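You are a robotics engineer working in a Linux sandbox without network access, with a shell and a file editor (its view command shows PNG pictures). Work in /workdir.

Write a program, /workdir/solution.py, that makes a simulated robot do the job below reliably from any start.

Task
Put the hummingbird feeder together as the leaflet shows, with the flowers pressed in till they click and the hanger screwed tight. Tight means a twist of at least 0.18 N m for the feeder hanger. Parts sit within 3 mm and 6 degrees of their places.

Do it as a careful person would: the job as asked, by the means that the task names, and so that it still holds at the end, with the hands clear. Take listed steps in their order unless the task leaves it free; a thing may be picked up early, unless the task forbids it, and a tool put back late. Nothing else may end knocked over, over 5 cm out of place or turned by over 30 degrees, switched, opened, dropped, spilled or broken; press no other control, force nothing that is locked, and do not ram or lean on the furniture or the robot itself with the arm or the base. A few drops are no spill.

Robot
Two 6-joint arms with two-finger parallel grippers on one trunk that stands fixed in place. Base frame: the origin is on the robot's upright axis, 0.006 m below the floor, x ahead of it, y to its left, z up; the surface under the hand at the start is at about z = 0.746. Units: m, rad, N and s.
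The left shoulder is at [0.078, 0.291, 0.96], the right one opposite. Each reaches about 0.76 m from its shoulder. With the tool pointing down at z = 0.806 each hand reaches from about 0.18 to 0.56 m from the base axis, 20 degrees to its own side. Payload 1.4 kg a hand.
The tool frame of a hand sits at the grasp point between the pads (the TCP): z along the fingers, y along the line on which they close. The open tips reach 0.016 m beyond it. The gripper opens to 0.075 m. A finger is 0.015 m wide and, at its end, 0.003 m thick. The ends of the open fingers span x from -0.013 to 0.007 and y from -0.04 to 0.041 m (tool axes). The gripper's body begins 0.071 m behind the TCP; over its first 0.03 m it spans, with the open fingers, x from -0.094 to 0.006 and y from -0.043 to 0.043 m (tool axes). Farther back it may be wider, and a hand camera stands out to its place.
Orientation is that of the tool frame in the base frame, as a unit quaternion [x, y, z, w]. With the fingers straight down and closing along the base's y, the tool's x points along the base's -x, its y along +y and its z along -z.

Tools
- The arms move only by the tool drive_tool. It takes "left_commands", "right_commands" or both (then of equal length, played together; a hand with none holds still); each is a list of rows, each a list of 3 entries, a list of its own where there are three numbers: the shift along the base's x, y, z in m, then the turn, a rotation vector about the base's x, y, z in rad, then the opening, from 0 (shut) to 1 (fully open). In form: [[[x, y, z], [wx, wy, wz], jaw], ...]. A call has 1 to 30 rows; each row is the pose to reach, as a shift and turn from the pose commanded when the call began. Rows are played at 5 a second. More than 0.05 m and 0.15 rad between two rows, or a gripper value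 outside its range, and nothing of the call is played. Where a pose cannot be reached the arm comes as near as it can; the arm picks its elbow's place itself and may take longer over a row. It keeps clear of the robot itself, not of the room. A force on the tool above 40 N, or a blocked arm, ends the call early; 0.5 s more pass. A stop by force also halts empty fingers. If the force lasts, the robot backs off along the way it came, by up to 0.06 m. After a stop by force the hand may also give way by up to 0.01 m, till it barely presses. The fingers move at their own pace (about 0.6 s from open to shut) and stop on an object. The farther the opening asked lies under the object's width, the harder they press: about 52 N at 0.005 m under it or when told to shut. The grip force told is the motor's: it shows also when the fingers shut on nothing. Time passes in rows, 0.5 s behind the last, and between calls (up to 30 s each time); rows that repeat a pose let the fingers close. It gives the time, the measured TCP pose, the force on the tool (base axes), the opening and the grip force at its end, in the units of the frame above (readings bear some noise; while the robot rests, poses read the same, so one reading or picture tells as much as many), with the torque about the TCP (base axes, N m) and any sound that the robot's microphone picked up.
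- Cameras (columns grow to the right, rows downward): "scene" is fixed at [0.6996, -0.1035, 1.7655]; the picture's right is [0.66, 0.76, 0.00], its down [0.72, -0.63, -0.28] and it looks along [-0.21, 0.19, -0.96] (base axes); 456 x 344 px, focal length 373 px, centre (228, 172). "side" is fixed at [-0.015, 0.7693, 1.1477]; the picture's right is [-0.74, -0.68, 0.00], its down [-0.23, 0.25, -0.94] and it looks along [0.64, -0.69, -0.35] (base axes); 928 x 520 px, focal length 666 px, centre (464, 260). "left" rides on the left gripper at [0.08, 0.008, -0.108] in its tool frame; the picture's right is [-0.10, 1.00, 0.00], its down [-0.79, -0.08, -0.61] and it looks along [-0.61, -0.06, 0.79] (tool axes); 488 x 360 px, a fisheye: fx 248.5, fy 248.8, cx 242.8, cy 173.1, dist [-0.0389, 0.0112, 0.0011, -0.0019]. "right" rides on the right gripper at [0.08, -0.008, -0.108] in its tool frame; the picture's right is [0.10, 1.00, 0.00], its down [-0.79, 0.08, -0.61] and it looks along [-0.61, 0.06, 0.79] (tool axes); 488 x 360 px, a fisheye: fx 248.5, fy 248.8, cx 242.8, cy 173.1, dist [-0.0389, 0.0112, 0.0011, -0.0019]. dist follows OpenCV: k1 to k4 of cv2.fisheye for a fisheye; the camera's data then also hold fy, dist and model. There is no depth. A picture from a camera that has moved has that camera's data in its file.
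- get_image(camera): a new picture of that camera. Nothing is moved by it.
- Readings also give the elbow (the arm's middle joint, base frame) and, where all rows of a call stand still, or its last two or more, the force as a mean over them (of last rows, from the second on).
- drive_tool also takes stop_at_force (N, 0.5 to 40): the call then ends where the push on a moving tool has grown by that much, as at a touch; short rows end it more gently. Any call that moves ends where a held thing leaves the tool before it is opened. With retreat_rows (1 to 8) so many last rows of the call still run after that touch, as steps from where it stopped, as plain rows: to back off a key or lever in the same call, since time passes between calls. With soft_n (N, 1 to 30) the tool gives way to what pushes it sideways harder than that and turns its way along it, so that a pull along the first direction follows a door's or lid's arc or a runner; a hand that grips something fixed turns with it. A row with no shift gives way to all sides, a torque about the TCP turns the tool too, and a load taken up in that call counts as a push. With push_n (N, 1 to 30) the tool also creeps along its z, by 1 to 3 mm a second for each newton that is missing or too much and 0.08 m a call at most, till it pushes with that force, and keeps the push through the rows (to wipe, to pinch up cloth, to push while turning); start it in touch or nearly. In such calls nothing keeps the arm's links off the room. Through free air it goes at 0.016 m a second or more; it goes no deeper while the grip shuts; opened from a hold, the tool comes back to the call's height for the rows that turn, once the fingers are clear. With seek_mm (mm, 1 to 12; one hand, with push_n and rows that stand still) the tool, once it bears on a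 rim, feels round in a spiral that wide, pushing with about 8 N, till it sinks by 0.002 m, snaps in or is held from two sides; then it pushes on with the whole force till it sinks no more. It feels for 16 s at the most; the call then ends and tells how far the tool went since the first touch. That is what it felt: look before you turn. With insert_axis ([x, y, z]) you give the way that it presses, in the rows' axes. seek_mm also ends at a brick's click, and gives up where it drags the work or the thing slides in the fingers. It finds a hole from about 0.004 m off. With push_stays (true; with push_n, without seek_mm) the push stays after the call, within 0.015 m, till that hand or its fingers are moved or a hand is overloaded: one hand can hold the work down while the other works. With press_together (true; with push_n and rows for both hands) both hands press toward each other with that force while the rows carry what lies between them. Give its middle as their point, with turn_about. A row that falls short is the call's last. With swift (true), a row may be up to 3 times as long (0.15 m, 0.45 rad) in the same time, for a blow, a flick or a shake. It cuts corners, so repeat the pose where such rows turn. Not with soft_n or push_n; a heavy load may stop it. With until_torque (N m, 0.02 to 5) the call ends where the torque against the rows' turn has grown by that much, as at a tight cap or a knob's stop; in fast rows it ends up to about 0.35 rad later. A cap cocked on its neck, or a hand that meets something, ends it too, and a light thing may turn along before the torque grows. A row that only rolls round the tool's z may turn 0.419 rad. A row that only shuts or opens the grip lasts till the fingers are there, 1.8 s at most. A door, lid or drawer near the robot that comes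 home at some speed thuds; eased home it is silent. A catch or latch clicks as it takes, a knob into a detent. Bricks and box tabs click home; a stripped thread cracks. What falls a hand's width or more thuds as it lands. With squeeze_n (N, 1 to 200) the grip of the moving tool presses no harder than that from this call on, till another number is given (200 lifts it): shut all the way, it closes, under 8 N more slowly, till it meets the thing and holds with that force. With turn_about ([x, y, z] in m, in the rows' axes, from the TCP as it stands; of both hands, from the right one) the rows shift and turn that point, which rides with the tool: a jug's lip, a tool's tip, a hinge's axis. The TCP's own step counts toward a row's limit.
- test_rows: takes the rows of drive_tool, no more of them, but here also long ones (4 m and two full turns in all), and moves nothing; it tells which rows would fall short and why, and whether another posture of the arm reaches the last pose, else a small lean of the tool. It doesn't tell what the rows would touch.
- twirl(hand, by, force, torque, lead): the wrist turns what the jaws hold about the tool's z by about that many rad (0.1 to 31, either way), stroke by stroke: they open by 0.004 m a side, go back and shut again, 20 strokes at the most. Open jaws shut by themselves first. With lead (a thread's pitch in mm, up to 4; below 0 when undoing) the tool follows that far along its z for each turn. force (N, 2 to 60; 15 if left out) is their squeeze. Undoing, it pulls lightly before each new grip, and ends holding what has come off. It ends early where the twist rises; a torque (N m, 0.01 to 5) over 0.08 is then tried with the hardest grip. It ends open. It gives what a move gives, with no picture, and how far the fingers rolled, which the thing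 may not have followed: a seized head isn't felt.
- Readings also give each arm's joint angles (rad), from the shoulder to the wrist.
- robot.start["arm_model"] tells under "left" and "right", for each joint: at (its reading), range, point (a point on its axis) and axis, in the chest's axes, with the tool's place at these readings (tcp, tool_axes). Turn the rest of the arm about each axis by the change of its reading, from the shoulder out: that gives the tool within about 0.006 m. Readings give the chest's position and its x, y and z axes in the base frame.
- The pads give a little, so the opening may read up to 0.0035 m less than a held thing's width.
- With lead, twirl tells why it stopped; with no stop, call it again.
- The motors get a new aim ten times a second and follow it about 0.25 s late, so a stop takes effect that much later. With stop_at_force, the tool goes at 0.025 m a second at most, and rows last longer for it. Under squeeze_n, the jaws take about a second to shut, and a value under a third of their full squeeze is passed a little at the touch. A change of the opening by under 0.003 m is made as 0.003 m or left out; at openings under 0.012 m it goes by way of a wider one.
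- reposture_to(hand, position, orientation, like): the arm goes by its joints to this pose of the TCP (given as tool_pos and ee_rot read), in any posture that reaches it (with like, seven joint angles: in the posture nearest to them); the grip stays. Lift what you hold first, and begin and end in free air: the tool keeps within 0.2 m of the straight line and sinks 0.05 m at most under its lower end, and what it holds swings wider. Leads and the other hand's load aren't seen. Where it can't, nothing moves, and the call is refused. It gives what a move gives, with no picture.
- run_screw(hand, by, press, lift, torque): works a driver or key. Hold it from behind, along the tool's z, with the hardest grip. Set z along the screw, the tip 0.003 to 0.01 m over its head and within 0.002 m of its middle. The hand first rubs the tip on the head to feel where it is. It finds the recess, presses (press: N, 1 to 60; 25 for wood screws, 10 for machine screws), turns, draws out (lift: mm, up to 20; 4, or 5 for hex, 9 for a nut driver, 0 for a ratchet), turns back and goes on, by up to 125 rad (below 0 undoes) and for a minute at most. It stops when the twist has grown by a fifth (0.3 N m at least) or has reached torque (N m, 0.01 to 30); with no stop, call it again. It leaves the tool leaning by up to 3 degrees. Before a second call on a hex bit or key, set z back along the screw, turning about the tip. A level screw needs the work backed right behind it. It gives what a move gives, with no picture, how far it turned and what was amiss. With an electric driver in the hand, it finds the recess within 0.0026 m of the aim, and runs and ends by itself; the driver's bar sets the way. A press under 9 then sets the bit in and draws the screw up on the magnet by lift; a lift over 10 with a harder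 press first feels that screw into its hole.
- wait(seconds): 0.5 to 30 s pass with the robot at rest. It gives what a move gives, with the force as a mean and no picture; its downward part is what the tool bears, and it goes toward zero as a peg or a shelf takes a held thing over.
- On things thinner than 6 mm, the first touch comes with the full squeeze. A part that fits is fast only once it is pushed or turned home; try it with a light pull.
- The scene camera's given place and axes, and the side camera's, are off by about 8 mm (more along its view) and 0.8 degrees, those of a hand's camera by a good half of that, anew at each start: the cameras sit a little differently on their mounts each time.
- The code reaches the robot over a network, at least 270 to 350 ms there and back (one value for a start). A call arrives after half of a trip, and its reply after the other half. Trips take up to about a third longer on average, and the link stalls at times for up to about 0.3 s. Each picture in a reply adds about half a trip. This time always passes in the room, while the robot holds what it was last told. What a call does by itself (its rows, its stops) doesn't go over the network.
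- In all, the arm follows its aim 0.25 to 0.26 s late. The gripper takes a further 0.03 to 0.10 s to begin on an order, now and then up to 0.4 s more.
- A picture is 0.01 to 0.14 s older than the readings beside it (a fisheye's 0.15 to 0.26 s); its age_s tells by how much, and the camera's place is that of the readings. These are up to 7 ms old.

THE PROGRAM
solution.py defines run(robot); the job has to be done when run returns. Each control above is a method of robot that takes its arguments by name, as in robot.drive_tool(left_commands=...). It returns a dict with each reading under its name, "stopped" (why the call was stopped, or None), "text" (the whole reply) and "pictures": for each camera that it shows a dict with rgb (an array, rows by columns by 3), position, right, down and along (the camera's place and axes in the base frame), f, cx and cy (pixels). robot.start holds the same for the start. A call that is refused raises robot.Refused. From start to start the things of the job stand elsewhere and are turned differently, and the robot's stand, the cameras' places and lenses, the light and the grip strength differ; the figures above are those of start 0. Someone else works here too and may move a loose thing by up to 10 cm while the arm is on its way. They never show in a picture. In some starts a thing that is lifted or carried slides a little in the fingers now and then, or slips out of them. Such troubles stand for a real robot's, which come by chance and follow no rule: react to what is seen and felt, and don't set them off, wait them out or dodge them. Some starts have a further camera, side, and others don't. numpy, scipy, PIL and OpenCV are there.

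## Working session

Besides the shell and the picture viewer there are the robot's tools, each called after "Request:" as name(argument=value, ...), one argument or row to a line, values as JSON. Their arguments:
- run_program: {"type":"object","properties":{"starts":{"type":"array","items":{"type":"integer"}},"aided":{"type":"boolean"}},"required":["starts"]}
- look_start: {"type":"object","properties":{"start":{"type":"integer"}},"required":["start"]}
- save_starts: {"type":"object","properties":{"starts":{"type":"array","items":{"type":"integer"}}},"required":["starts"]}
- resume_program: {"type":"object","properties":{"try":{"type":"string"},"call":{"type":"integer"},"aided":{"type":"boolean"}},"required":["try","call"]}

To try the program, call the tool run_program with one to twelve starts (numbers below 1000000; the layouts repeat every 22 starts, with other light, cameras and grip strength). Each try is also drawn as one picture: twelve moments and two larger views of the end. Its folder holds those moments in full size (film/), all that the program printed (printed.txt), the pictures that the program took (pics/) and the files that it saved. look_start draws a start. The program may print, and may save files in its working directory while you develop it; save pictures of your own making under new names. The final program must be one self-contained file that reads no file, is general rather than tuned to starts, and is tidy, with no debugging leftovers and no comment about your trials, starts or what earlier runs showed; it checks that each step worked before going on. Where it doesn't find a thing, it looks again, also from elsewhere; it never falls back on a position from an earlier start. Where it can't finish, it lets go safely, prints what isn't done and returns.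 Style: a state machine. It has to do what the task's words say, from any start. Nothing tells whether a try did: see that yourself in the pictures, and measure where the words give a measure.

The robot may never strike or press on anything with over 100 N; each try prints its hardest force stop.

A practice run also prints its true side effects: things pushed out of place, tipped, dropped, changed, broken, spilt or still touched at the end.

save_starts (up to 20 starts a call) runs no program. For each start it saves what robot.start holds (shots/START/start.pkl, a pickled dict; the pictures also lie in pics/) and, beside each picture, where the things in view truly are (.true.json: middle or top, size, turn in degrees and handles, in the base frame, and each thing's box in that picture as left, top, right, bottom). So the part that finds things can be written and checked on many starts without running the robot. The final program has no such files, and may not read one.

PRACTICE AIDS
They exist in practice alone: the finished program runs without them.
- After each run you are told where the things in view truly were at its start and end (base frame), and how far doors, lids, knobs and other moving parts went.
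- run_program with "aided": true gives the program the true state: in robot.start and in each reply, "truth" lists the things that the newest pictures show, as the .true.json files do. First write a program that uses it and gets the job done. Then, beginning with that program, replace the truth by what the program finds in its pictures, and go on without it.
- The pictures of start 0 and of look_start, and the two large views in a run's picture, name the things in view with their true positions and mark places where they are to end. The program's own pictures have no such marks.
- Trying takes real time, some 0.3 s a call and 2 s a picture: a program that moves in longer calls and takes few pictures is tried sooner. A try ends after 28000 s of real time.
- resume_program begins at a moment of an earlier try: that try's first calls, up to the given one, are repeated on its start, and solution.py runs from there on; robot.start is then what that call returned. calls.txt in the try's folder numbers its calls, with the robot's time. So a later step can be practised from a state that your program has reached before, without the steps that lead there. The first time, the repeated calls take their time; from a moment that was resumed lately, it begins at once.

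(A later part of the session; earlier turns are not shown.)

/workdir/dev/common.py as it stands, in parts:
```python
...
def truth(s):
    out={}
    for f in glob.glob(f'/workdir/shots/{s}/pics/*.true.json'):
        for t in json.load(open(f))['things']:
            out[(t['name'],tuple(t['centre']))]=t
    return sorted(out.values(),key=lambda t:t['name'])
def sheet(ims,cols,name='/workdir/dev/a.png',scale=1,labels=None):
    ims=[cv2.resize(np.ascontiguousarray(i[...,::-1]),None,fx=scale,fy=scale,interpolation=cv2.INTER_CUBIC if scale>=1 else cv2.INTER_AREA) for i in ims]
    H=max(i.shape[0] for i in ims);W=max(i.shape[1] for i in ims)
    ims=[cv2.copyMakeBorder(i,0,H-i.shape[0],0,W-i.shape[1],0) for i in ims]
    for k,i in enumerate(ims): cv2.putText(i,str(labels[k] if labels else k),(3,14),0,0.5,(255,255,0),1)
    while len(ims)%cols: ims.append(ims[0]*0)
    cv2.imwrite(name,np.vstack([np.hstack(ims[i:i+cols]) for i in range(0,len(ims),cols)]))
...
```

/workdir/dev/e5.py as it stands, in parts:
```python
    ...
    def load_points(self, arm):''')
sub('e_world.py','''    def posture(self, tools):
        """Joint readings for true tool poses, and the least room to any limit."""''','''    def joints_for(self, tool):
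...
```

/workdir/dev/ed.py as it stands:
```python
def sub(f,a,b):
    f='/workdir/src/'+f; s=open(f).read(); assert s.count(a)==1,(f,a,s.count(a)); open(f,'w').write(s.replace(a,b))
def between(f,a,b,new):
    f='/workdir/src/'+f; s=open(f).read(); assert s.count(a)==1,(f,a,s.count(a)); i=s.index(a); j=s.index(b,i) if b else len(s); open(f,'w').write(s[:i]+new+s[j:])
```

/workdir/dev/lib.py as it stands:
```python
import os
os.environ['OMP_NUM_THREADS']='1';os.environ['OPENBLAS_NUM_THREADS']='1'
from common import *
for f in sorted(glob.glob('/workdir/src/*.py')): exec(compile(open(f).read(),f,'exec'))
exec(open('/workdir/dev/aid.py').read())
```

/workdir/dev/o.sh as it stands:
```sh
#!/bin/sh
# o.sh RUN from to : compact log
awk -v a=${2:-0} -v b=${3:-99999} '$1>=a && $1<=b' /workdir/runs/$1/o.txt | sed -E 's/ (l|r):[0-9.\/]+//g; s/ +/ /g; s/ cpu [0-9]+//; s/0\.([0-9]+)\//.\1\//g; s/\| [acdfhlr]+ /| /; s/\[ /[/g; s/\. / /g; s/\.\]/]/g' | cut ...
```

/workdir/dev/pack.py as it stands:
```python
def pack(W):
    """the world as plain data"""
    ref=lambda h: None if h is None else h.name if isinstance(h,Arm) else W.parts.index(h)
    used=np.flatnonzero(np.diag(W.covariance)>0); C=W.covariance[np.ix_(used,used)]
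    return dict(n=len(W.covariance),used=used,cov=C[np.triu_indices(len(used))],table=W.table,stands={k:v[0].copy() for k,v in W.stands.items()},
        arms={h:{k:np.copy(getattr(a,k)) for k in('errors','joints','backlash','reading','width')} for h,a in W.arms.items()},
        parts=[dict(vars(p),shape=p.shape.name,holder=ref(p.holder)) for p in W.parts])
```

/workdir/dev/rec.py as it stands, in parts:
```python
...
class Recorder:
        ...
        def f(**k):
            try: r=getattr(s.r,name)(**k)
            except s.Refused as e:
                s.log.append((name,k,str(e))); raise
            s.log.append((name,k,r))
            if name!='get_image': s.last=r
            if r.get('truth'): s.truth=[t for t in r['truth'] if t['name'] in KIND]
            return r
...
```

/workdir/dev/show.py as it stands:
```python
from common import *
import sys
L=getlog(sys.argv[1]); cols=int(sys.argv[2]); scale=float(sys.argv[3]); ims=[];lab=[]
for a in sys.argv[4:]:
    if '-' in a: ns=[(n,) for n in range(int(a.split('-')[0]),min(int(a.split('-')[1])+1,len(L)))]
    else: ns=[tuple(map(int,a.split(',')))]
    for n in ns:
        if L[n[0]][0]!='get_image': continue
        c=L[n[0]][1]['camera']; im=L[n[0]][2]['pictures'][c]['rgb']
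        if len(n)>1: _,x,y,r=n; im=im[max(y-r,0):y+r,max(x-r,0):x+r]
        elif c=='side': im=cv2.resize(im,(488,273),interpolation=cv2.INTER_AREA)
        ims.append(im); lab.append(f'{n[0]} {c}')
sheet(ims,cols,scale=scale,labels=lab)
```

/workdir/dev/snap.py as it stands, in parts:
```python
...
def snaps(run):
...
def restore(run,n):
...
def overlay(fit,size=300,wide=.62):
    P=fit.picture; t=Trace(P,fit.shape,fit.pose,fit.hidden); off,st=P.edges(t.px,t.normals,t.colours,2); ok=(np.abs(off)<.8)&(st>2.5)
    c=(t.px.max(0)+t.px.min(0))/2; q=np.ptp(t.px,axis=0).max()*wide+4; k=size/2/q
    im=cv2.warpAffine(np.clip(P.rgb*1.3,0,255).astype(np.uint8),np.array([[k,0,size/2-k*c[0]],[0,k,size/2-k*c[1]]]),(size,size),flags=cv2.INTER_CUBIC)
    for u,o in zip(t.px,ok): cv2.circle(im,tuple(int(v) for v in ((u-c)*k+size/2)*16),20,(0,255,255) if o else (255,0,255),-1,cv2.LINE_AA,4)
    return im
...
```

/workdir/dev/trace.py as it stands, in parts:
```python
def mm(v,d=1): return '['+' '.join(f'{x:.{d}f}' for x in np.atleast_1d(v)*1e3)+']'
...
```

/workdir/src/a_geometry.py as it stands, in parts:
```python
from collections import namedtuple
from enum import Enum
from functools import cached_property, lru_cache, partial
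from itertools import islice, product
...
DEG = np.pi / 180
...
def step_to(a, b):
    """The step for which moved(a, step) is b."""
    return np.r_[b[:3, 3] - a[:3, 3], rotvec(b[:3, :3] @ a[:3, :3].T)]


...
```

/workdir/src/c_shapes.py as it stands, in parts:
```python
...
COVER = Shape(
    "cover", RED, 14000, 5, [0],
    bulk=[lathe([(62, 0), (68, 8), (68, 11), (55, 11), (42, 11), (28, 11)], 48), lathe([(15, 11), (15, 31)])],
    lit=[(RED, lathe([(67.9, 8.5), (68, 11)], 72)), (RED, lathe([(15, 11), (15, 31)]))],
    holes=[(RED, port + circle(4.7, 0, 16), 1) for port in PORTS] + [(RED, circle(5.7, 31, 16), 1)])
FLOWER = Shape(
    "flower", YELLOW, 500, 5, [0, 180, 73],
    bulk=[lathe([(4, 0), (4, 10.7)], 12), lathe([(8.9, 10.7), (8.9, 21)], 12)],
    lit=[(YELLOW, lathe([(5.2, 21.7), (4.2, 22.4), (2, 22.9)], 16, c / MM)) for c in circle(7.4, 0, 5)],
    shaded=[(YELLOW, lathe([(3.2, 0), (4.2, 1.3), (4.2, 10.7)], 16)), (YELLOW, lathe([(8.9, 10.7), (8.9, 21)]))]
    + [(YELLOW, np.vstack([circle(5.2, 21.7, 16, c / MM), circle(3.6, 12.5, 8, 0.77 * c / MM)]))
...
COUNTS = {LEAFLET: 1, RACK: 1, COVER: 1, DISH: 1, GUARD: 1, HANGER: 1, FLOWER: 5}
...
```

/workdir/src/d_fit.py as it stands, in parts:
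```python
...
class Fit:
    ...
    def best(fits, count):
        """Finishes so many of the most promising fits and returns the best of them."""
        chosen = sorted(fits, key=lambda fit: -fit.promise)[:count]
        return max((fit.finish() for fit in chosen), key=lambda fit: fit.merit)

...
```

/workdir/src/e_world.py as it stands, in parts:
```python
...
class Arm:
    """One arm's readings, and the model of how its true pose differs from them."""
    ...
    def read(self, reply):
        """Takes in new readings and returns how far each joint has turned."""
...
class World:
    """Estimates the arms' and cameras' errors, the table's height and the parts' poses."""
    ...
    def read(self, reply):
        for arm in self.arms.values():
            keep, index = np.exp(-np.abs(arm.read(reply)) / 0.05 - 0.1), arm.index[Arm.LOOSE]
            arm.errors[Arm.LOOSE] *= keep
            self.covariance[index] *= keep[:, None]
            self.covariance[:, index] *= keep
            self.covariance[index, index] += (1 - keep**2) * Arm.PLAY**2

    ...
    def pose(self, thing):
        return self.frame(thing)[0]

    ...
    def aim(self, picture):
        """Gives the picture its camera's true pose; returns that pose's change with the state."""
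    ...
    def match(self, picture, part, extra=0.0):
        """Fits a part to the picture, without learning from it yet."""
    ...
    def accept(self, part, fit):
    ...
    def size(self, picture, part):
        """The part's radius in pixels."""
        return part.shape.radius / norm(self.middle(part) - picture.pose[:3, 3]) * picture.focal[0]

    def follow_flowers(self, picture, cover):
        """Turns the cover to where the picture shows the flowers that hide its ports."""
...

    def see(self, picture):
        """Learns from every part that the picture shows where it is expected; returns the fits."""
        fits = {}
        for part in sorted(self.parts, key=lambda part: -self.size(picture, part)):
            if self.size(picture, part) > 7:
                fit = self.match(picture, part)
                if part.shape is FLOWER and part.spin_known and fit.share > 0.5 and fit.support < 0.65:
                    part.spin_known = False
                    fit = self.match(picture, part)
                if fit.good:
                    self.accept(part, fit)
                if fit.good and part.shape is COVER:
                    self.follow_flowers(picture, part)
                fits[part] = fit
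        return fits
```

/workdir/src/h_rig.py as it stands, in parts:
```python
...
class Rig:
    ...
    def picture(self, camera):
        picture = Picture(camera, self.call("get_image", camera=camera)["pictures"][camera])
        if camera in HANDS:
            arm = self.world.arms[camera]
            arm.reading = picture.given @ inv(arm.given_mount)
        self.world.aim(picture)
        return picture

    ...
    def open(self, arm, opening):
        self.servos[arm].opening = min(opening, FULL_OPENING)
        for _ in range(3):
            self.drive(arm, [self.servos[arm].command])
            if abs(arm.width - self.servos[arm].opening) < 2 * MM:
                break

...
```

```bash
cd /workdir/dev; cat > t22.py <<'E'
from snap import *
exec(open('trace.py').read().split('def tr')[0])
ims=[];lab=[]
for run,n in [a.split(':') for a in sys.argv[1:]]:
    J,P=restore(run,int(n)); W=J.world; acc=W.accept; a=W.arms[P.name]; print(run,n,'cam',mm(P.pose[:3,3]),'mount',mm(a.errors[Arm.MOUNT]),a.joints)
    def g(p,f): f.picture.__dict__; ims.append(overlay(f)); lab.append(f'{run} {f.support:.2f}'); acc(p,f); print('  ',p.shape.name,f'sup {f.support:.2f} share {f.share:.2f} n {len(f.trace)} surprise {f.surprise:.1f}',mm(step_to(f.start,f.pose),0),'off',mm(a.errors[Arm.OFFSET],0))
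    W.accept=g; W.see(P)
sheet(ims,5,labels=lab)
E
python3 t22.py 024_start24:21 023_start24:21 024_start2:21; cat ../src/d_fit.py; python3 show.py 024_start24 2 1.5 21 23; cp a.png b.png; python3 t22.py 024_start24:21 023_start24:21 024_start2:21 >/dev/null
```

```text
024_start24 21 cam [304.3 -299.7 1006.6] mount [-8.6 4.8 -2.0 0.5 6.9 8.3] [0.014 0.229 1.789 0.855 1.573 0.002]
   rack sup 0.62 share 0.98 n 190 surprise 5.5 [9 40 -2 97 -2 -12] off [-6 5 8 8 90 -42]
023_start24 21 cam [302.2 -299.2 1006.5] mount [-8.6 4.8 -2.0 0.5 6.9 8.3] [0.017 0.222 1.798 0.855 1.573 0.003]
   rack sup 0.61 share 0.98 n 189 surprise 5.6 [10 41 -2 101 -1 -7] off [-6 5 8 9 94 -38]
# ---------------------------------------------------------------------------
# Fitting a shape's outline to a picture
# ---------------------------------------------------------------------------
class Trace:
    """The visible outline of a shape at a pose, in a picture."""

    def __init__(self, picture, shape, at, hidden):
        eye = picture.pose[:3, 3]
        points, out, colours = shape.outline(apply(inv(at), eye), picture.focal[0])
        points, out = apply(at, points), out @ at[:3, :3].T
        px = picture.pixels(points)
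        keep = picture.shows(px)
        keep[keep] = ~hidden(points[keep])
        self.share = keep.mean() if len(keep) else 0.0
        self.points, out, self.colours, self.px = points[keep], out[keep], colours[keep], px[keep]
        shift = np.stack([picture.pixels(self.points + 1e-5 * e) - self.px for e in np.eye(3)], -1) * 1e5
        tangent = np.einsum("nij,nj->ni", shift, cross(self.points - eye, out))
        self.normals = unit(tangent[:, ::-1] * [1, -1])
        lever = self.points - apply(at, shape.middle)
        self.motion = np.concatenate([shift, cross(lever[:, None], shift)], -1)   # pixels per step

    def __len__(self):
        return len(self.px)


class Fit:
    """The step (shift, and turn about its middle) that lays a shape on its edges in a picture.

    spread is the step's covariance beforehand.  A new fit has only been searched for coarsely,
    which gives its promise.  Once it is finished, information and pull are what the edges say
    about the step, and support is the share of the visible outline that found its edge.
    """

    def __init__(self, picture, shape, at, spread, hidden):
        self.picture, self.shape, self.start, self.spread, self.hidden = picture, shape, at, spread, hidden
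        self.step, self.pose = np.zeros(6), at
        self.promise, self.support, self.surprise = 0.0, 0.0, 0.0
        self.trace = Trace(picture, shape, at, hidden)
        self.share = self.trace.share
        if len(self.trace) >= 10:
            self.search()

    def finish(self):
        reach = np.sqrt((self.trace.motion @ self.spread * self.trace.motion).sum((1, 2)).max(initial=0))
        for reach in (9, 6) * int(reach > 14) + (6, 4) * int(reach > 5) + (3, 2, 2):
            if len(self.trace) >= 10:
                self.trace = Trace(self.picture, self.shape, self.pose, self.hidden)
            if len(self.trace) < 10:
                self.support = 0.0
                break
            self.refine(reach)
        return self

    @staticmethod
    def best(fits, count):
        """Finishes so many of the most promising fits and returns the best of them."""
        chosen = sorted(fits, key=lambda fit: -fit.promise)[:count]
        return max((fit.finish() for fit in chosen), key=lambda fit: fit.merit)

    @property
    def good(self):
        return self.support > 0.48 and self.surprise < 25 and (self.share > 0.3 or len(self.trace) > 45)

    @property
    def merit(self):
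        """Support, made comparable between a flower's sides: its face has fine edges that are easily missed."""
        facing = self.shape is FLOWER and unit((self.picture.pose - self.pose)[:3, 3]) @ self.pose[:3, 2] > 0.3
        return self.support + 0.125 * facing

    def take(self, step):
        self.step = step
        self.pose = moved(turned(self.start, step[3:], apply(self.start, self.shape.middle)), step[:3])

    def search(self):
        """Try all likely shifts across the picture."""
        trace, some = self.trace, slice(None, None, 1 + len(self.trace) // 90)
        mean = trace.motion.mean(0)
        across = mean @ self.spread @ mean.T
        span = np.minimum(3.5 * np.sqrt(np.diag(across)), 60) // 1.5
        shifts = 1.5 * np.stack(np.meshgrid(*(np.arange(-s, s + 1) for s in span)), -1).reshape(-1, 2)
        scaled = shifts @ np.linalg.inv(across)
        cost = (scaled * shifts).sum(1)
        steps = scaled[cost < 13] @ mean @ self.spread
        px = trace.px[some] + np.einsum("nij,kj->kni", trace.motion[some], steps)
        total = -0.015 * px.shape[1] * cost[cost < 13]
        for colour in np.unique(trace.colours[some]):
            mine = trace.colours[some] == colour
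            image, out = self.picture.score[colour], 1.5 * trace.normals[some][mine]
            total += np.tanh((sample(image, px[:, mine] - out) - sample(image, px[:, mine] + out)) / 30).sum(1)
        self.take(steps[total.argmax()])
        self.promise = total.max() / (px.shape[1] + 10)

    def refine(self, reach):
        trace = self.trace
        offset, strength = self.picture.edges(trace.px, trace.normals, trace.colours, reach)
        found = strength > np.maximum(2.5, 0.12 * np.percentile(strength, 75))
        rows = np.einsum("ni,nij->nj", trace.normals, trace.motion)
        offset = offset + rows @ self.step
        step, swell = self.step, 0.0                 # swell: blur moves all edges in or out alike
        for _ in range(3):
            miss = offset - rows @ step - swell
            weight = found / (1 + (miss / (0.3 * reach))**2) * min(1, 60 / len(trace)) / 0.5**2
            total, mixed = weight.sum() + 1 / 0.25**2, weight @ rows
            self.information = rows.T @ (rows * weight[:, None]) - np.outer(mixed, mixed) / total
            self.pull = rows.T @ (weight * offset) - mixed * (weight @ offset) / total
            force = np.linalg.solve(np.eye(6) + self.information @ self.spread, self.pull)
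            step = self.spread @ force
            swell = weight @ (offset - rows @ step) / total
        self.take(step)
        self.miss, self.surprise = offset - rows @ step - swell, step @ force
        tolerance = np.hypot(0.65, 0.3 * MM * norm(rows[:, :3], axis=1))
        self.support = (found * np.exp(-0.5 * (self.miss / tolerance)**2)).mean()

Traceback (most recent call last):
  File "/workdir/dev/t22.py", line 5, in <module>
    J,P=restore(run,int(n)); W=J.world; acc=W.accept; a=W.arms[P.name]; print(run,n,'cam',mm(P.pose[:3,3]),'mount',mm(a.errors[Arm.MOUNT]),a.joints)
        ~~~~~~~^^^^^^^^^^^^
  File "/workdir/dev/snap.py", line 16, in restore
    S,L=snaps(run); s=S[n]; J=Job(type('R',(),dict(start=L[0][2]))); W=J.world; k=len(s['used'])
                      ~^^^
KeyError: 21
Traceback (most recent call last):
  File "/workdir/dev/t22.py", line 5, in <module>
    J,P=restore(run,int(n)); W=J.world; acc=W.accept; a=W.arms[P.name]; print(run,n,'cam',mm(P.pose[:3,3]),'mount',mm(a.errors[Arm.MOUNT]),a.joints)
        ~~~~~~~^^^^^^^^^^^^
  File "/workdir/dev/snap.py", line 16, in restore
    S,L=snaps(run); s=S[n]; J=Job(type('R',(),dict(start=L[0][2]))); W=J.world; k=len(s['used'])
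                      ~^^^
KeyError: 21
```

View /workdir/dev/a.png

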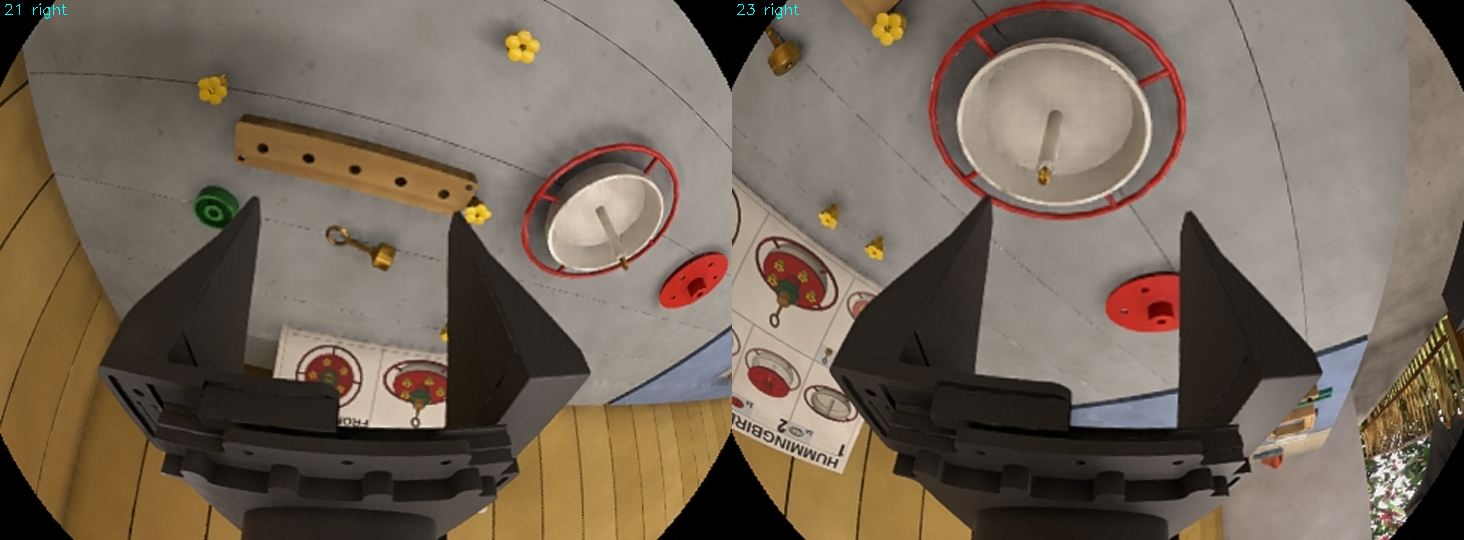

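View /workdir/dev/b.png

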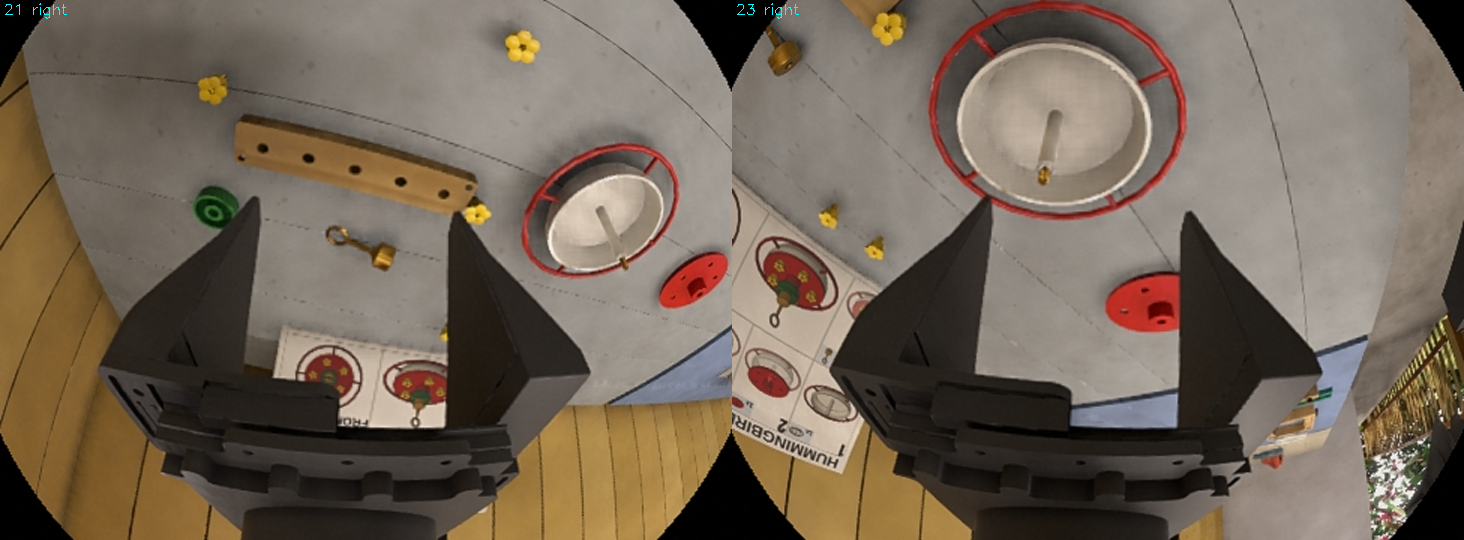

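```bash
cd /workdir/dev; sed -n 1,32p ../src/a_geometry.py; cat > e4.py <<'E'
from ed import *
between('e_world.py',"    def see(self, picture):",None,'''    def see_in_turn(self, picture, parts):
        fits = {}
        for part in parts:
            fit = self.match(picture, part)
            if part.shape is FLOWER and part.spin_known and fit.share > 0.5 and fit.support < 0.65:
                part.spin_known = False
                fit = self.match(picture, part)
            if fit.good:
                self.accept(part, fit)
            if fit.good and part.shape is COVER:
                self.follow_flowers(picture, part)
            fits[part] = fit
        return fits

    def agreement(self, picture, parts):
        """How well the picture would bear the parts out, if they were fitted in this order."""
        trial, parts = deepcopy((self, parts), {id(shape): shape for shape in COUNTS})
        return sum(fit.support**2 for fit in trial.see_in_turn(picture, parts).values() if fit.good)

    def see(self, picture):
        """Learns from every part that the picture shows where it is expected; returns the fits."""
        parts = sorted((part for part in self.parts if self.size(picture, part) > 7),
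                       key=lambda part: -self.size(picture, part))
        turn = self.aim(picture)[3:]
        if parts and np.trace(turn @ self.covariance @ turn.T) > (1 * DEG)**2:
            # The first fit sets the camera's aim, so that one leads with which the others agree best.
            orders = [[lead] + [part for part in parts if part is not lead] for lead in parts[:5]]
            parts = max(orders, key=partial(self.agreement, picture))
        return self.see_in_turn(picture, parts)


''')
sub('a_geometry.py',"from enum import Enum\n","from copy import deepcopy\nfrom enum import Enum\n")
E
python3 e4.py; cat > t23.py <<'E'
from snap import *
exec(open('trace.py').read().split('def tr')[0])
for run in sys.argv[1:]:
    S,L=snaps(run); o=[]
    for n in sorted(S):
        J,P=restore(run,n); W=J.world; t=W.aim(P)[3:]; sd=np.sqrt(np.trace(t@W.covariance@t.T))/DEG
        if sd>.8 or n<30: o.append(f'{n}{P.name[0]}:{sd:.1f}')
    print(run,*o)
E
python3 t23.py 023_start24 023_start42; python3 t22.py 024_start24:21 023_start24:21 | tail -6
```

```text
from collections import namedtuple
from enum import Enum
from functools import cached_property, lru_cache, partial
from itertools import islice, product

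import cv2
import numpy as np
from scipy.spatial import ConvexHull
from scipy.spatial.transform import Rotation

# ---------------------------------------------------------------------------
# Poses (4 x 4 matrices, base frame unless the name says otherwise)
# ---------------------------------------------------------------------------
MM = 1e-3
DEG = np.pi / 180
EX, EY, EZ = np.eye(3)
HANDS = ("left", "right")
OTHER = {"left": "right", "right": "left"}
norm = np.linalg.norm


def unit(v):
    v = np.asarray(v, float)
    return v / np.maximum(np.sqrt((v * v).sum(-1, keepdims=True)), 1e-12)


def cross(a, b):
    return a[..., [1, 2, 0]] * b[..., [2, 0, 1]] - a[..., [2, 0, 1]] * b[..., [1, 2, 0]]


def skew(v):
    return np.array([[0, -v[2], v[1]], [v[2], 0, -v[0]], [-v[1], v[0], 0]], float)
023_start24 1s:1.2 2l:5.3 4s:0.8 6l:1.3 8l:1.2 10l:0.9 12l:0.6 14l:0.5 16r:5.3 18r:5.2 21r:5.2 23r:0.6 25r:0.5 27r:0.5 28s:0.5 250r:2.0 252r:1.7 257r:0.9
023_start42 1s:1.2 4s:0.8 6l:5.3 8l:5.2 10l:5.2 12l:0.8 14l:0.6 16r:5.3 18r:5.2 21r:5.2 23r:0.6 25r:0.5 27r:0.5 184l:1.0
   ant guard sup 0.81 share 0.58 n 39 surprise 0.6 [-7 -3 -4 15 4 -78] off [102 10 -8 63 218 -7]
023_start24 21 cam [302.2 -299.2 1006.5] mount [-8.6 4.8 -2.0 0.5 6.9 8.3] [0.017 0.222 1.798 0.855 1.573 0.003]
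   rack sup 0.61 share 0.98 n 189 surprise 5.6 [10 41 -2 101 -1 -7] off [-6 5 8 9 94 -38]
   dish sup 0.88 share 1.00 n 288 surprise 4.2 [11 0 12 43 -21 -22] off [-2 6 8 27 129 -72]
   cover sup 0.84 share 0.93 n 134 surprise 2.3 [25 2 25 44 -16 -42] off [72 -6 -11 81 204 -32]
   ant guard sup 0.82 share 0.56 n 37 surprise 2.4 [-4 -3 -7 36 -12 -106] off [99 8 -8 60 221 -0]
```

Request:
save_starts(
  starts=[40,41,42,43,44,45,46,47,48,49,50,51,52,53,54,55,56,57,58,59],
)

```text
shots/40: start.pkl, pics/000_scene.true.json, pics/000_right.true.json, pics/000_left.true.json, pics/000_side.true.json
shots/41: start.pkl, pics/000_scene.true.json, pics/000_right.true.json, pics/000_left.true.json, pics/000_side.true.json
shots/42: start.pkl, pics/000_scene.true.json, pics/000_right.true.json, pics/000_left.true.json, pics/000_side.true.json
shots/43: start.pkl, pics/000_scene.true.json, pics/000_right.true.json, pics/000_left.true.json, pics/000_side.true.json
shots/44: start.pkl, pics/000_scene.true.json, pics/000_right.true.json, pics/000_left.true.json, pics/000_side.true.json
shots/45: start.pkl, pics/000_scene.true.json, pics/000_right.true.json, pics/000_left.true.json, pics/000_side.true.json
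shots/46: start.pkl, pics/000_scene.true.json, pics/000_right.true.json, pics/000_left.true.json, pics/000_side.true.json
shots/47: start.pkl, pics/000_scene.true.json, pics/000_right.true.json, pics/000_left.true.json, pics/000_side.true.json
shots/48: start.pkl, pics/000_scene.true.json, pics/000_right.true.json, pics/000_left.true.json, pics/000_side.true.json
shots/49: start.pkl, pics/000_scene.true.json, pics/000_right.true.json, pics/000_left.true.json, pics/000_side.true.json
shots/50: start.pkl, pics/000_scene.true.json, pics/000_right.true.json, pics/000_left.true.json, pics/000_side.true.json
shots/51: start.pkl, pics/000_scene.true.json, pics/000_right.true.json, pics/000_left.true.json, pics/000_side.true.json
shots/52: start.pkl, pics/000_scene.true.json, pics/000_right.true.json, pics/000_left.true.json, pics/000_side.true.json
shots/53: start.pkl, pics/000_scene.true.json, pics/000_right.true.json, pics/000_left.true.json, pics/000_side.true.json
shots/54: start.pkl, pics/000_scene.true.json, pics/000_right.true.json, pics/000_left.true.json, pics/000_side.true.json
shots/55: start.pkl, pics/000_scene.true.json, pics/000_right.true.json, pics/000_left.true.json, pics/000_side.true.json
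shots/56: start.pkl, pics/000_scene.true.json, pics/000_right.true.json, pics/000_left.true.json, pics/000_side.true.json
shots/57: start.pkl, pics/000_scene.true.json, pics/000_right.true.json, pics/000_left.true.json, pics/000_side.true.json
shots/58: start.pkl, pics/000_scene.true.json, pics/000_right.true.json, pics/000_left.true.json, pics/000_side.true.json
shots/59: start.pkl, pics/000_scene.true.json, pics/000_right.true.json, pics/000_left.true.json, pics/000_side.true.json
```

```bash
cd /workdir/dev; cat > t22.py <<'E'
"""agreement of each lead at every uncertain picture in the first 40 calls"""
from snap import *
import time
ag=World.agreement
def g(s,P,parts):
    r=ag(s,P,parts); O.append(f'{parts[0].shape.name[0]}{r:.1f}'); return r
World.agreement=g
for run in sys.argv[1:]:
    S,L=snaps(run); out=[]
    for n in sorted(S):
        if n>30: break
        O=[]; J,P=restore(run,n)
        if P.name=='scene' or L[n-1][0]=='drive_tool' and len(list(L[n-1][1].values())[0])==1: continue
        t=J.world.aim(P)[3:]
        if np.trace(t@J.world.covariance@t.T)<DEG**2: continue
        t0=time.time(); J.world.see(P); out.append(f'[{n}{P.name[0]} '+' '.join(O)+f' {time.time()-t0:.0f}s]')
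    print(run[1:3],run[9:],*out,flush=True)
E
ls -d ../runs/02[234]_* | xargs -n1 basename | xargs -P4 -n8 python3 t22.py
```

```text
22 10 [10l l2.4 d2.4 c2.4 r2.4 7s] [21r l2.0 r2.0 d2.0 c1.9 1s]
23 23 [10l l2.7 d2.7 c2.7 r2.7 7s] [21r l2.7 r2.7 d2.6 c2.6 a2.6 2s]
23 37 [10l l2.0 d2.0 r2.0 c1.9 9s] [21r l4.1 r4.1 d4.1 c4.1 a4.1 2s]
24 20 [10l l2.9 d2.9 r2.9 c2.9 7s] [21r l3.4 r3.4 d3.4 c3.3 h3.4 5s]
23 38 [10l l2.1 d2.1 c2.1 r2.8 6s] [21r l2.4 r2.4 d2.4 c2.3 a2.0 2s]
22 14 [10l l2.1 d2.1 r2.1 c2.1 9s] [21r l2.7 r2.7 d2.6 c2.7 a2.7 2s]
23 24 [2l l0.8 d0.8 c0.8 9s] [21r l0.4 r0.4 d2.8 c2.7 a2.7 2s]
24 24 [2l l0.8 d0.8 c0.8 8s] [21r l0.4 r0.4 d2.7 c2.7 a2.7 2s]
23 41 [10l l3.1 c3.1 r3.2 d3.1 6s] [21r l3.7 r3.7 d3.7 c3.6 f2.8 2s]
23 26 [10l l2.9 d2.1 c2.9 r2.1 6s] [21r l2.4 r2.4 d2.3 c2.3 a2.4 2s]
22 18 [10l l2.2 d2.3 c2.3 r2.2 7s] [21r l3.5 r3.5 d3.6 c3.5 a3.5 2s]
24 42 [10l l2.7 d2.7 r2.7 c2.7 6s] [21r l2.3 r2.3 d2.3 c2.3 a1.8 2s]
24 46 [2l l2.5 d2.4 c2.4 4s] [21r l1.8 d1.8 c2.7 r1.8 1s]
23 42 [10l l2.7 d2.7 r2.7 c2.7 6s] [21r l2.3 r2.3 d2.3 c2.3 a1.7 2s]
23 27 [10l l2.2 d2.2 c2.3 r2.2 7s] [21r l1.8 r1.8 d1.9 c1.8 a1.8 2s]
24 64 [2l l0.0 c0.0 0s] [23r l3.7 r3.7 d3.6 c3.6 a0.7 3s]
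22 20 [10l l2.9 d2.8 r2.9 c2.8 6s] [21r l3.4 r3.4 d3.4 c3.4 a2.1 5s]
24 108 [10l l2.7 d2.7 r2.7 c2.7 6s] [22r l2.9 r2.9 d2.8 c2.8 a3.2 2s]
23 30 [10l l2.3 d2.3 c2.3 r2.4 6s] [21r l2.4 r2.4 d2.4 c2.3 a2.2 2s]
24 68 [9l l2.0 d2.0 c2.0 r2.0 8s] [20r l0.4 r0.4 d2.4 c2.5 a2.5 2s]
22 21 [10l l3.0 d3.0 r2.8 c3.0 7s] [21r l3.3 r3.4 d3.4 c3.3 a0.3 3s]
23 31 [10l l2.3 d2.3 c2.3 r2.3 6s] [21r l2.0 r2.0 d2.0 c1.9 a2.0 2s]
24 112 [9l l2.0 d2.0 c2.0 r2.0 9s] [20r l0.3 r0.3 d2.6 c2.6 a2.6 2s]
24 86 [10l l2.7 d2.1 r2.7 c2.1 7s] [21r l4.7 r4.7 d4.7 c4.6 a4.8 3s]
22 3 [10l l2.4 d2.4 c2.4 r2.4 7s] [21r l3.1 r3.1 d3.1 c3.1 a3.0 2s]
24 90 [2l l1.5 d1.5 2s] [21r l0.4 r0.4 d2.0 c1.9 1s]
23 33 [10l l2.6 d2.6 c2.6 r2.7 6s] [21r l2.4 r2.4 d2.3 c2.3 a2.2 2s]
24 130 [10l l2.8 d2.7 r2.8 c2.7 6s] [21r l3.6 r3.6 d3.5 c2.7 a3.6 2s]
22 6 [10l l2.6 d2.6 r2.6 c2.6 6s] [21r l2.6 r2.6 d2.5 c2.5 a1.2 2s]
23 35 [10l l2.2 d2.2 c2.2 r2.2 4s] [21r l2.4 r2.4 d2.4 c2.4 a2.4 2s]
24 2 [9l l2.4 d2.4 c2.4 r2.3 6s] [20r l0.4 r0.4 d2.8 c2.7 a2.8 1s]
22 7 [10l l1.6 d1.6 r2.4 c1.6 4s] [21r l3.1 r3.1 d3.0 c3.1 a3.0 2s]
```

Request:
save_starts(
  starts=[60,61,62,63,64,65,66,67,68,69,70,71,72,73,74,75,76,77,78,79],
)

```text
shots/60: start.pkl, pics/000_scene.true.json, pics/000_right.true.json, pics/000_left.true.json, pics/000_side.true.json
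shots/61: start.pkl, pics/000_scene.true.json, pics/000_right.true.json, pics/000_left.true.json, pics/000_side.true.json
shots/62: start.pkl, pics/000_scene.true.json, pics/000_right.true.json, pics/000_left.true.json, pics/000_side.true.json
shots/63: start.pkl, pics/000_scene.true.json, pics/000_right.true.json, pics/000_left.true.json, pics/000_side.true.json
shots/64: start.pkl, pics/000_scene.true.json, pics/000_right.true.json, pics/000_left.true.json, pics/000_side.true.json
shots/65: start.pkl, pics/000_scene.true.json, pics/000_right.true.json, pics/000_left.true.json, pics/000_side.true.json
shots/66: start.pkl, pics/000_scene.true.json, pics/000_right.true.json, pics/000_left.true.json, pics/000_side.true.json
shots/67: start.pkl, pics/000_scene.true.json, pics/000_right.true.json, pics/000_left.true.json, pics/000_side.true.json
shots/68: start.pkl, pics/000_scene.true.json, pics/000_right.true.json, pics/000_left.true.json, pics/000_side.true.json
shots/69: start.pkl, pics/000_scene.true.json, pics/000_right.true.json, pics/000_left.true.json, pics/000_side.true.json
shots/70: start.pkl, pics/000_scene.true.json, pics/000_right.true.json, pics/000_left.true.json, pics/000_side.true.json
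shots/71: start.pkl, pics/000_scene.true.json, pics/000_right.true.json, pics/000_left.true.json, pics/000_side.true.json
shots/72: start.pkl, pics/000_scene.true.json, pics/000_right.true.json, pics/000_left.true.json, pics/000_side.true.json
shots/73: start.pkl, pics/000_scene.true.json, pics/000_right.true.json, pics/000_left.true.json, pics/000_side.true.json
shots/74: start.pkl, pics/000_scene.true.json, pics/000_right.true.json, pics/000_left.true.json, pics/000_side.true.json
shots/75: start.pkl, pics/000_scene.true.json, pics/000_right.true.json, pics/000_left.true.json, pics/000_side.true.json
shots/76: start.pkl, pics/000_scene.true.json, pics/000_right.true.json, pics/000_left.true.json, pics/000_side.true.json
shots/77: start.pkl, pics/000_scene.true.json, pics/000_right.true.json, pics/000_left.true.json, pics/000_side.true.json
shots/78: start.pkl, pics/000_scene.true.json, pics/000_right.true.json, pics/000_left.true.json, pics/000_side.true.json
shots/79: start.pkl, pics/000_scene.true.json, pics/000_right.true.json, pics/000_left.true.json, pics/000_side.true.json
```

```bash
cd /workdir/dev; ./o.sh 024_start46 0 50 | grep -v "== SEARCH" | cut -c1-120; cat > t24.py <<'E'
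from common import *
import os,collections
D=collections.defaultdict(list)
for s in sorted(int(d) for d in os.listdir('/workdir/shots')):
    T=truth(s); d=[t for t in T if t['name']=='feeder dish']
    D[s%22].append((s,tuple(np.round(d[0]['centre'][:2],2)) if d else None))
for k in sorted(D):
    G=collections.defaultdict(list)
    for s,c in D[k]: G[c].append(s)
    if len(G)>1: print(k,{str([float(x) for x in c]):v for c,v in G.items()})
E
python3 t24.py
```

```text
0 == SURVEY t 0
1 adopt? leaflet 0.78 [818 -167 890] 1
1 adopt? cover 0.94 [551 217 761] 0
1 adopt? dish 0.94 [482 -45 785] 0
1 scout scene l78 c95 d94 | miss rahf -
2 adopt? rack 0.56 [535 862 753] 0
2 adopt? rack 0.57 [535 867 753] 0
2 scout left l93 d86 c95 r57 | miss ahf -
4 scout scene l77 d93 c95 | miss ahf -
10 scout left d84 c90 | miss ahf -
12 scout left l81 d80 | miss ahf -
14 scout left l80 d85 c86 | miss ahf -
21 scout right l85 d86 r58 | miss ahf -
23 scout right c83 r40! | miss ahf -
25 scout right l91 d82 c91 | miss ahf -
27 scout scene l77 d92 c95 | miss ahf -
29 scout left d82 c93 | miss ahf -
31 scout left d79 c92 | miss ahf -
33 scout left l93 c89 d87 | miss ahf -
35 scout left d84 c88 | miss ahf -
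37 adopt? ant guard 0.72 [642 907 763] 14
37 scout left c93 r24! a73 | miss hf -
39 scout left r32! a46! | miss hf -
41 scout left l81 d86 r40! a62 | miss hf -
43 scout left | miss hf -
45 scout left c94 | miss hf -
47 scout left | miss hf -
49 scout scene l78 d92 c95 | miss hf -
12 {'[0.4, 0.57]': [12, 34, 56], '[0.68, 0.13]': [78]}
17 {'[0.56, 0.18]': [17, 39], '[0.56, 0.19]': [61]}
20 {'[0.42, 0.18]': [20, 42], '[0.42, -0.17]': [64]}
```

Request:
save_starts(
  starts=[80,81,82,83,84,85,86,87,88,89,90,91,92,93,94,95,96,97,98,99],
)

```text
shots/80: start.pkl, pics/000_scene.true.json, pics/000_right.true.json, pics/000_left.true.json, pics/000_side.true.json
shots/81: start.pkl, pics/000_scene.true.json, pics/000_right.true.json, pics/000_left.true.json, pics/000_side.true.json
shots/82: start.pkl, pics/000_scene.true.json, pics/000_right.true.json, pics/000_left.true.json, pics/000_side.true.json
shots/83: start.pkl, pics/000_scene.true.json, pics/000_right.true.json, pics/000_left.true.json, pics/000_side.true.json
shots/84: start.pkl, pics/000_scene.true.json, pics/000_right.true.json, pics/000_left.true.json, pics/000_side.true.json
shots/85: start.pkl, pics/000_scene.true.json, pics/000_right.true.json, pics/000_left.true.json, pics/000_side.true.json
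shots/86: start.pkl, pics/000_scene.true.json, pics/000_right.true.json, pics/000_left.true.json, pics/000_side.true.json
shots/87: start.pkl, pics/000_scene.true.json, pics/000_right.true.json, pics/000_left.true.json, pics/000_side.true.json
shots/88: start.pkl, pics/000_scene.true.json, pics/000_right.true.json, pics/000_left.true.json, pics/000_side.true.json
shots/89: start.pkl, pics/000_scene.true.json, pics/000_right.true.json, pics/000_left.true.json, pics/000_side.true.json
shots/90: start.pkl, pics/000_scene.true.json, pics/000_right.true.json, pics/000_left.true.json, pics/000_side.true.json
shots/91: start.pkl, pics/000_scene.true.json, pics/000_right.true.json, pics/000_left.true.json, pics/000_side.true.json
shots/92: start.pkl, pics/000_scene.true.json, pics/000_right.true.json, pics/000_left.true.json, pics/000_side.true.json
shots/93: start.pkl, pics/000_scene.true.json, pics/000_right.true.json, pics/000_left.true.json, pics/000_side.true.json
shots/94: start.pkl, pics/000_scene.true.json, pics/000_right.true.json, pics/000_left.true.json, pics/000_side.true.json
shots/95: start.pkl, pics/000_scene.true.json, pics/000_right.true.json, pics/000_left.true.json, pics/000_side.true.json
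shots/96: start.pkl, pics/000_scene.true.json, pics/000_right.true.json, pics/000_left.true.json, pics/000_side.true.json
shots/97: start.pkl, pics/000_scene.true.json, pics/000_right.true.json, pics/000_left.true.json, pics/000_side.true.json
shots/98: start.pkl, pics/000_scene.true.json, pics/000_right.true.json, pics/000_left.true.json, pics/000_side.true.json
shots/99: start.pkl, pics/000_scene.true.json, pics/000_right.true.json, pics/000_left.true.json, pics/000_side.true.json
```

Request:
save_starts(
  starts=[100,101,102,103,104,105,106,107,108,109,110,111,112,113,114,115,116,117,118,119],
)

```text
shots/100: start.pkl, pics/000_scene.true.json, pics/000_right.true.json, pics/000_left.true.json, pics/000_side.true.json
shots/101: start.pkl, pics/000_scene.true.json, pics/000_right.true.json, pics/000_left.true.json, pics/000_side.true.json
shots/102: start.pkl, pics/000_scene.true.json, pics/000_right.true.json, pics/000_left.true.json, pics/000_side.true.json
shots/103: start.pkl, pics/000_scene.true.json, pics/000_right.true.json, pics/000_left.true.json, pics/000_side.true.json
shots/104: start.pkl, pics/000_scene.true.json, pics/000_right.true.json, pics/000_left.true.json, pics/000_side.true.json
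shots/105: start.pkl, pics/000_scene.true.json, pics/000_right.true.json, pics/000_left.true.json, pics/000_side.true.json
shots/106: start.pkl, pics/000_scene.true.json, pics/000_right.true.json, pics/000_left.true.json, pics/000_side.true.json
shots/107: start.pkl, pics/000_scene.true.json, pics/000_right.true.json, pics/000_left.true.json, pics/000_side.true.json
shots/108: start.pkl, pics/000_scene.true.json, pics/000_right.true.json, pics/000_left.true.json, pics/000_side.true.json
shots/109: start.pkl, pics/000_scene.true.json, pics/000_right.true.json, pics/000_left.true.json, pics/000_side.true.json
shots/110: start.pkl, pics/000_scene.true.json, pics/000_right.true.json, pics/000_left.true.json, pics/000_side.true.json
shots/111: start.pkl, pics/000_scene.true.json, pics/000_right.true.json, pics/000_left.true.json, pics/000_side.true.json
shots/112: start.pkl, pics/000_scene.true.json, pics/000_right.true.json, pics/000_left.true.json, pics/000_side.true.json
shots/113: start.pkl, pics/000_scene.true.json, pics/000_right.true.json, pics/000_left.true.json, pics/000_side.true.json
shots/114: start.pkl, pics/000_scene.true.json, pics/000_right.true.json, pics/000_left.true.json, pics/000_side.true.json
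shots/115: start.pkl, pics/000_scene.true.json, pics/000_right.true.json, pics/000_left.true.json, pics/000_side.true.json
shots/116: start.pkl, pics/000_scene.true.json, pics/000_right.true.json, pics/000_left.true.json, pics/000_side.true.json
shots/117: start.pkl, pics/000_scene.true.json, pics/000_right.true.json, pics/000_left.true.json, pics/000_side.true.json
shots/118: start.pkl, pics/000_scene.true.json, pics/000_right.true.json, pics/000_left.true.json, pics/000_side.true.json
shots/119: start.pkl, pics/000_scene.true.json, pics/000_right.true.json, pics/000_left.true.json, pics/000_side.true.json
```

Request:
save_starts(
  starts=[120,121,122,123,124,125,126,127,128,129,130,131,132,133,134,135,136,137,138,139],
)

```text
shots/120: start.pkl, pics/000_scene.true.json, pics/000_right.true.json, pics/000_left.true.json, pics/000_side.true.json
shots/121: start.pkl, pics/000_scene.true.json, pics/000_right.true.json, pics/000_left.true.json, pics/000_side.true.json
shots/122: start.pkl, pics/000_scene.true.json, pics/000_right.true.json, pics/000_left.true.json, pics/000_side.true.json
shots/123: start.pkl, pics/000_scene.true.json, pics/000_right.true.json, pics/000_left.true.json, pics/000_side.true.json
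shots/124: start.pkl, pics/000_scene.true.json, pics/000_right.true.json, pics/000_left.true.json, pics/000_side.true.json
shots/125: start.pkl, pics/000_scene.true.json, pics/000_right.true.json, pics/000_left.true.json, pics/000_side.true.json
shots/126: start.pkl, pics/000_scene.true.json, pics/000_right.true.json, pics/000_left.true.json, pics/000_side.true.json
shots/127: start.pkl, pics/000_scene.true.json, pics/000_right.true.json, pics/000_left.true.json, pics/000_side.true.json
shots/128: start.pkl, pics/000_scene.true.json, pics/000_right.true.json, pics/000_left.true.json, pics/000_side.true.json
shots/129: start.pkl, pics/000_scene.true.json, pics/000_right.true.json, pics/000_left.true.json, pics/000_side.true.json
shots/130: start.pkl, pics/000_scene.true.json, pics/000_right.true.json, pics/000_left.true.json, pics/000_side.true.json
shots/131: start.pkl, pics/000_scene.true.json, pics/000_right.true.json, pics/000_left.true.json, pics/000_side.true.json
shots/132: start.pkl, pics/000_scene.true.json, pics/000_right.true.json, pics/000_left.true.json, pics/000_side.true.json
shots/133: start.pkl, pics/000_scene.true.json, pics/000_right.true.json, pics/000_left.true.json, pics/000_side.true.json
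shots/134: start.pkl, pics/000_scene.true.json, pics/000_right.true.json, pics/000_left.true.json, pics/000_side.true.json
shots/135: start.pkl, pics/000_scene.true.json, pics/000_right.true.json, pics/000_left.true.json, pics/000_side.true.json
shots/136: start.pkl, pics/000_scene.true.json, pics/000_right.true.json, pics/000_left.true.json, pics/000_side.true.json
shots/137: start.pkl, pics/000_scene.true.json, pics/000_right.true.json, pics/000_left.true.json, pics/000_side.true.json
shots/138: start.pkl, pics/000_scene.true.json, pics/000_right.true.json, pics/000_left.true.json, pics/000_side.true.json
shots/139: start.pkl, pics/000_scene.true.json, pics/000_right.true.json, pics/000_left.true.json, pics/000_side.true.json
```

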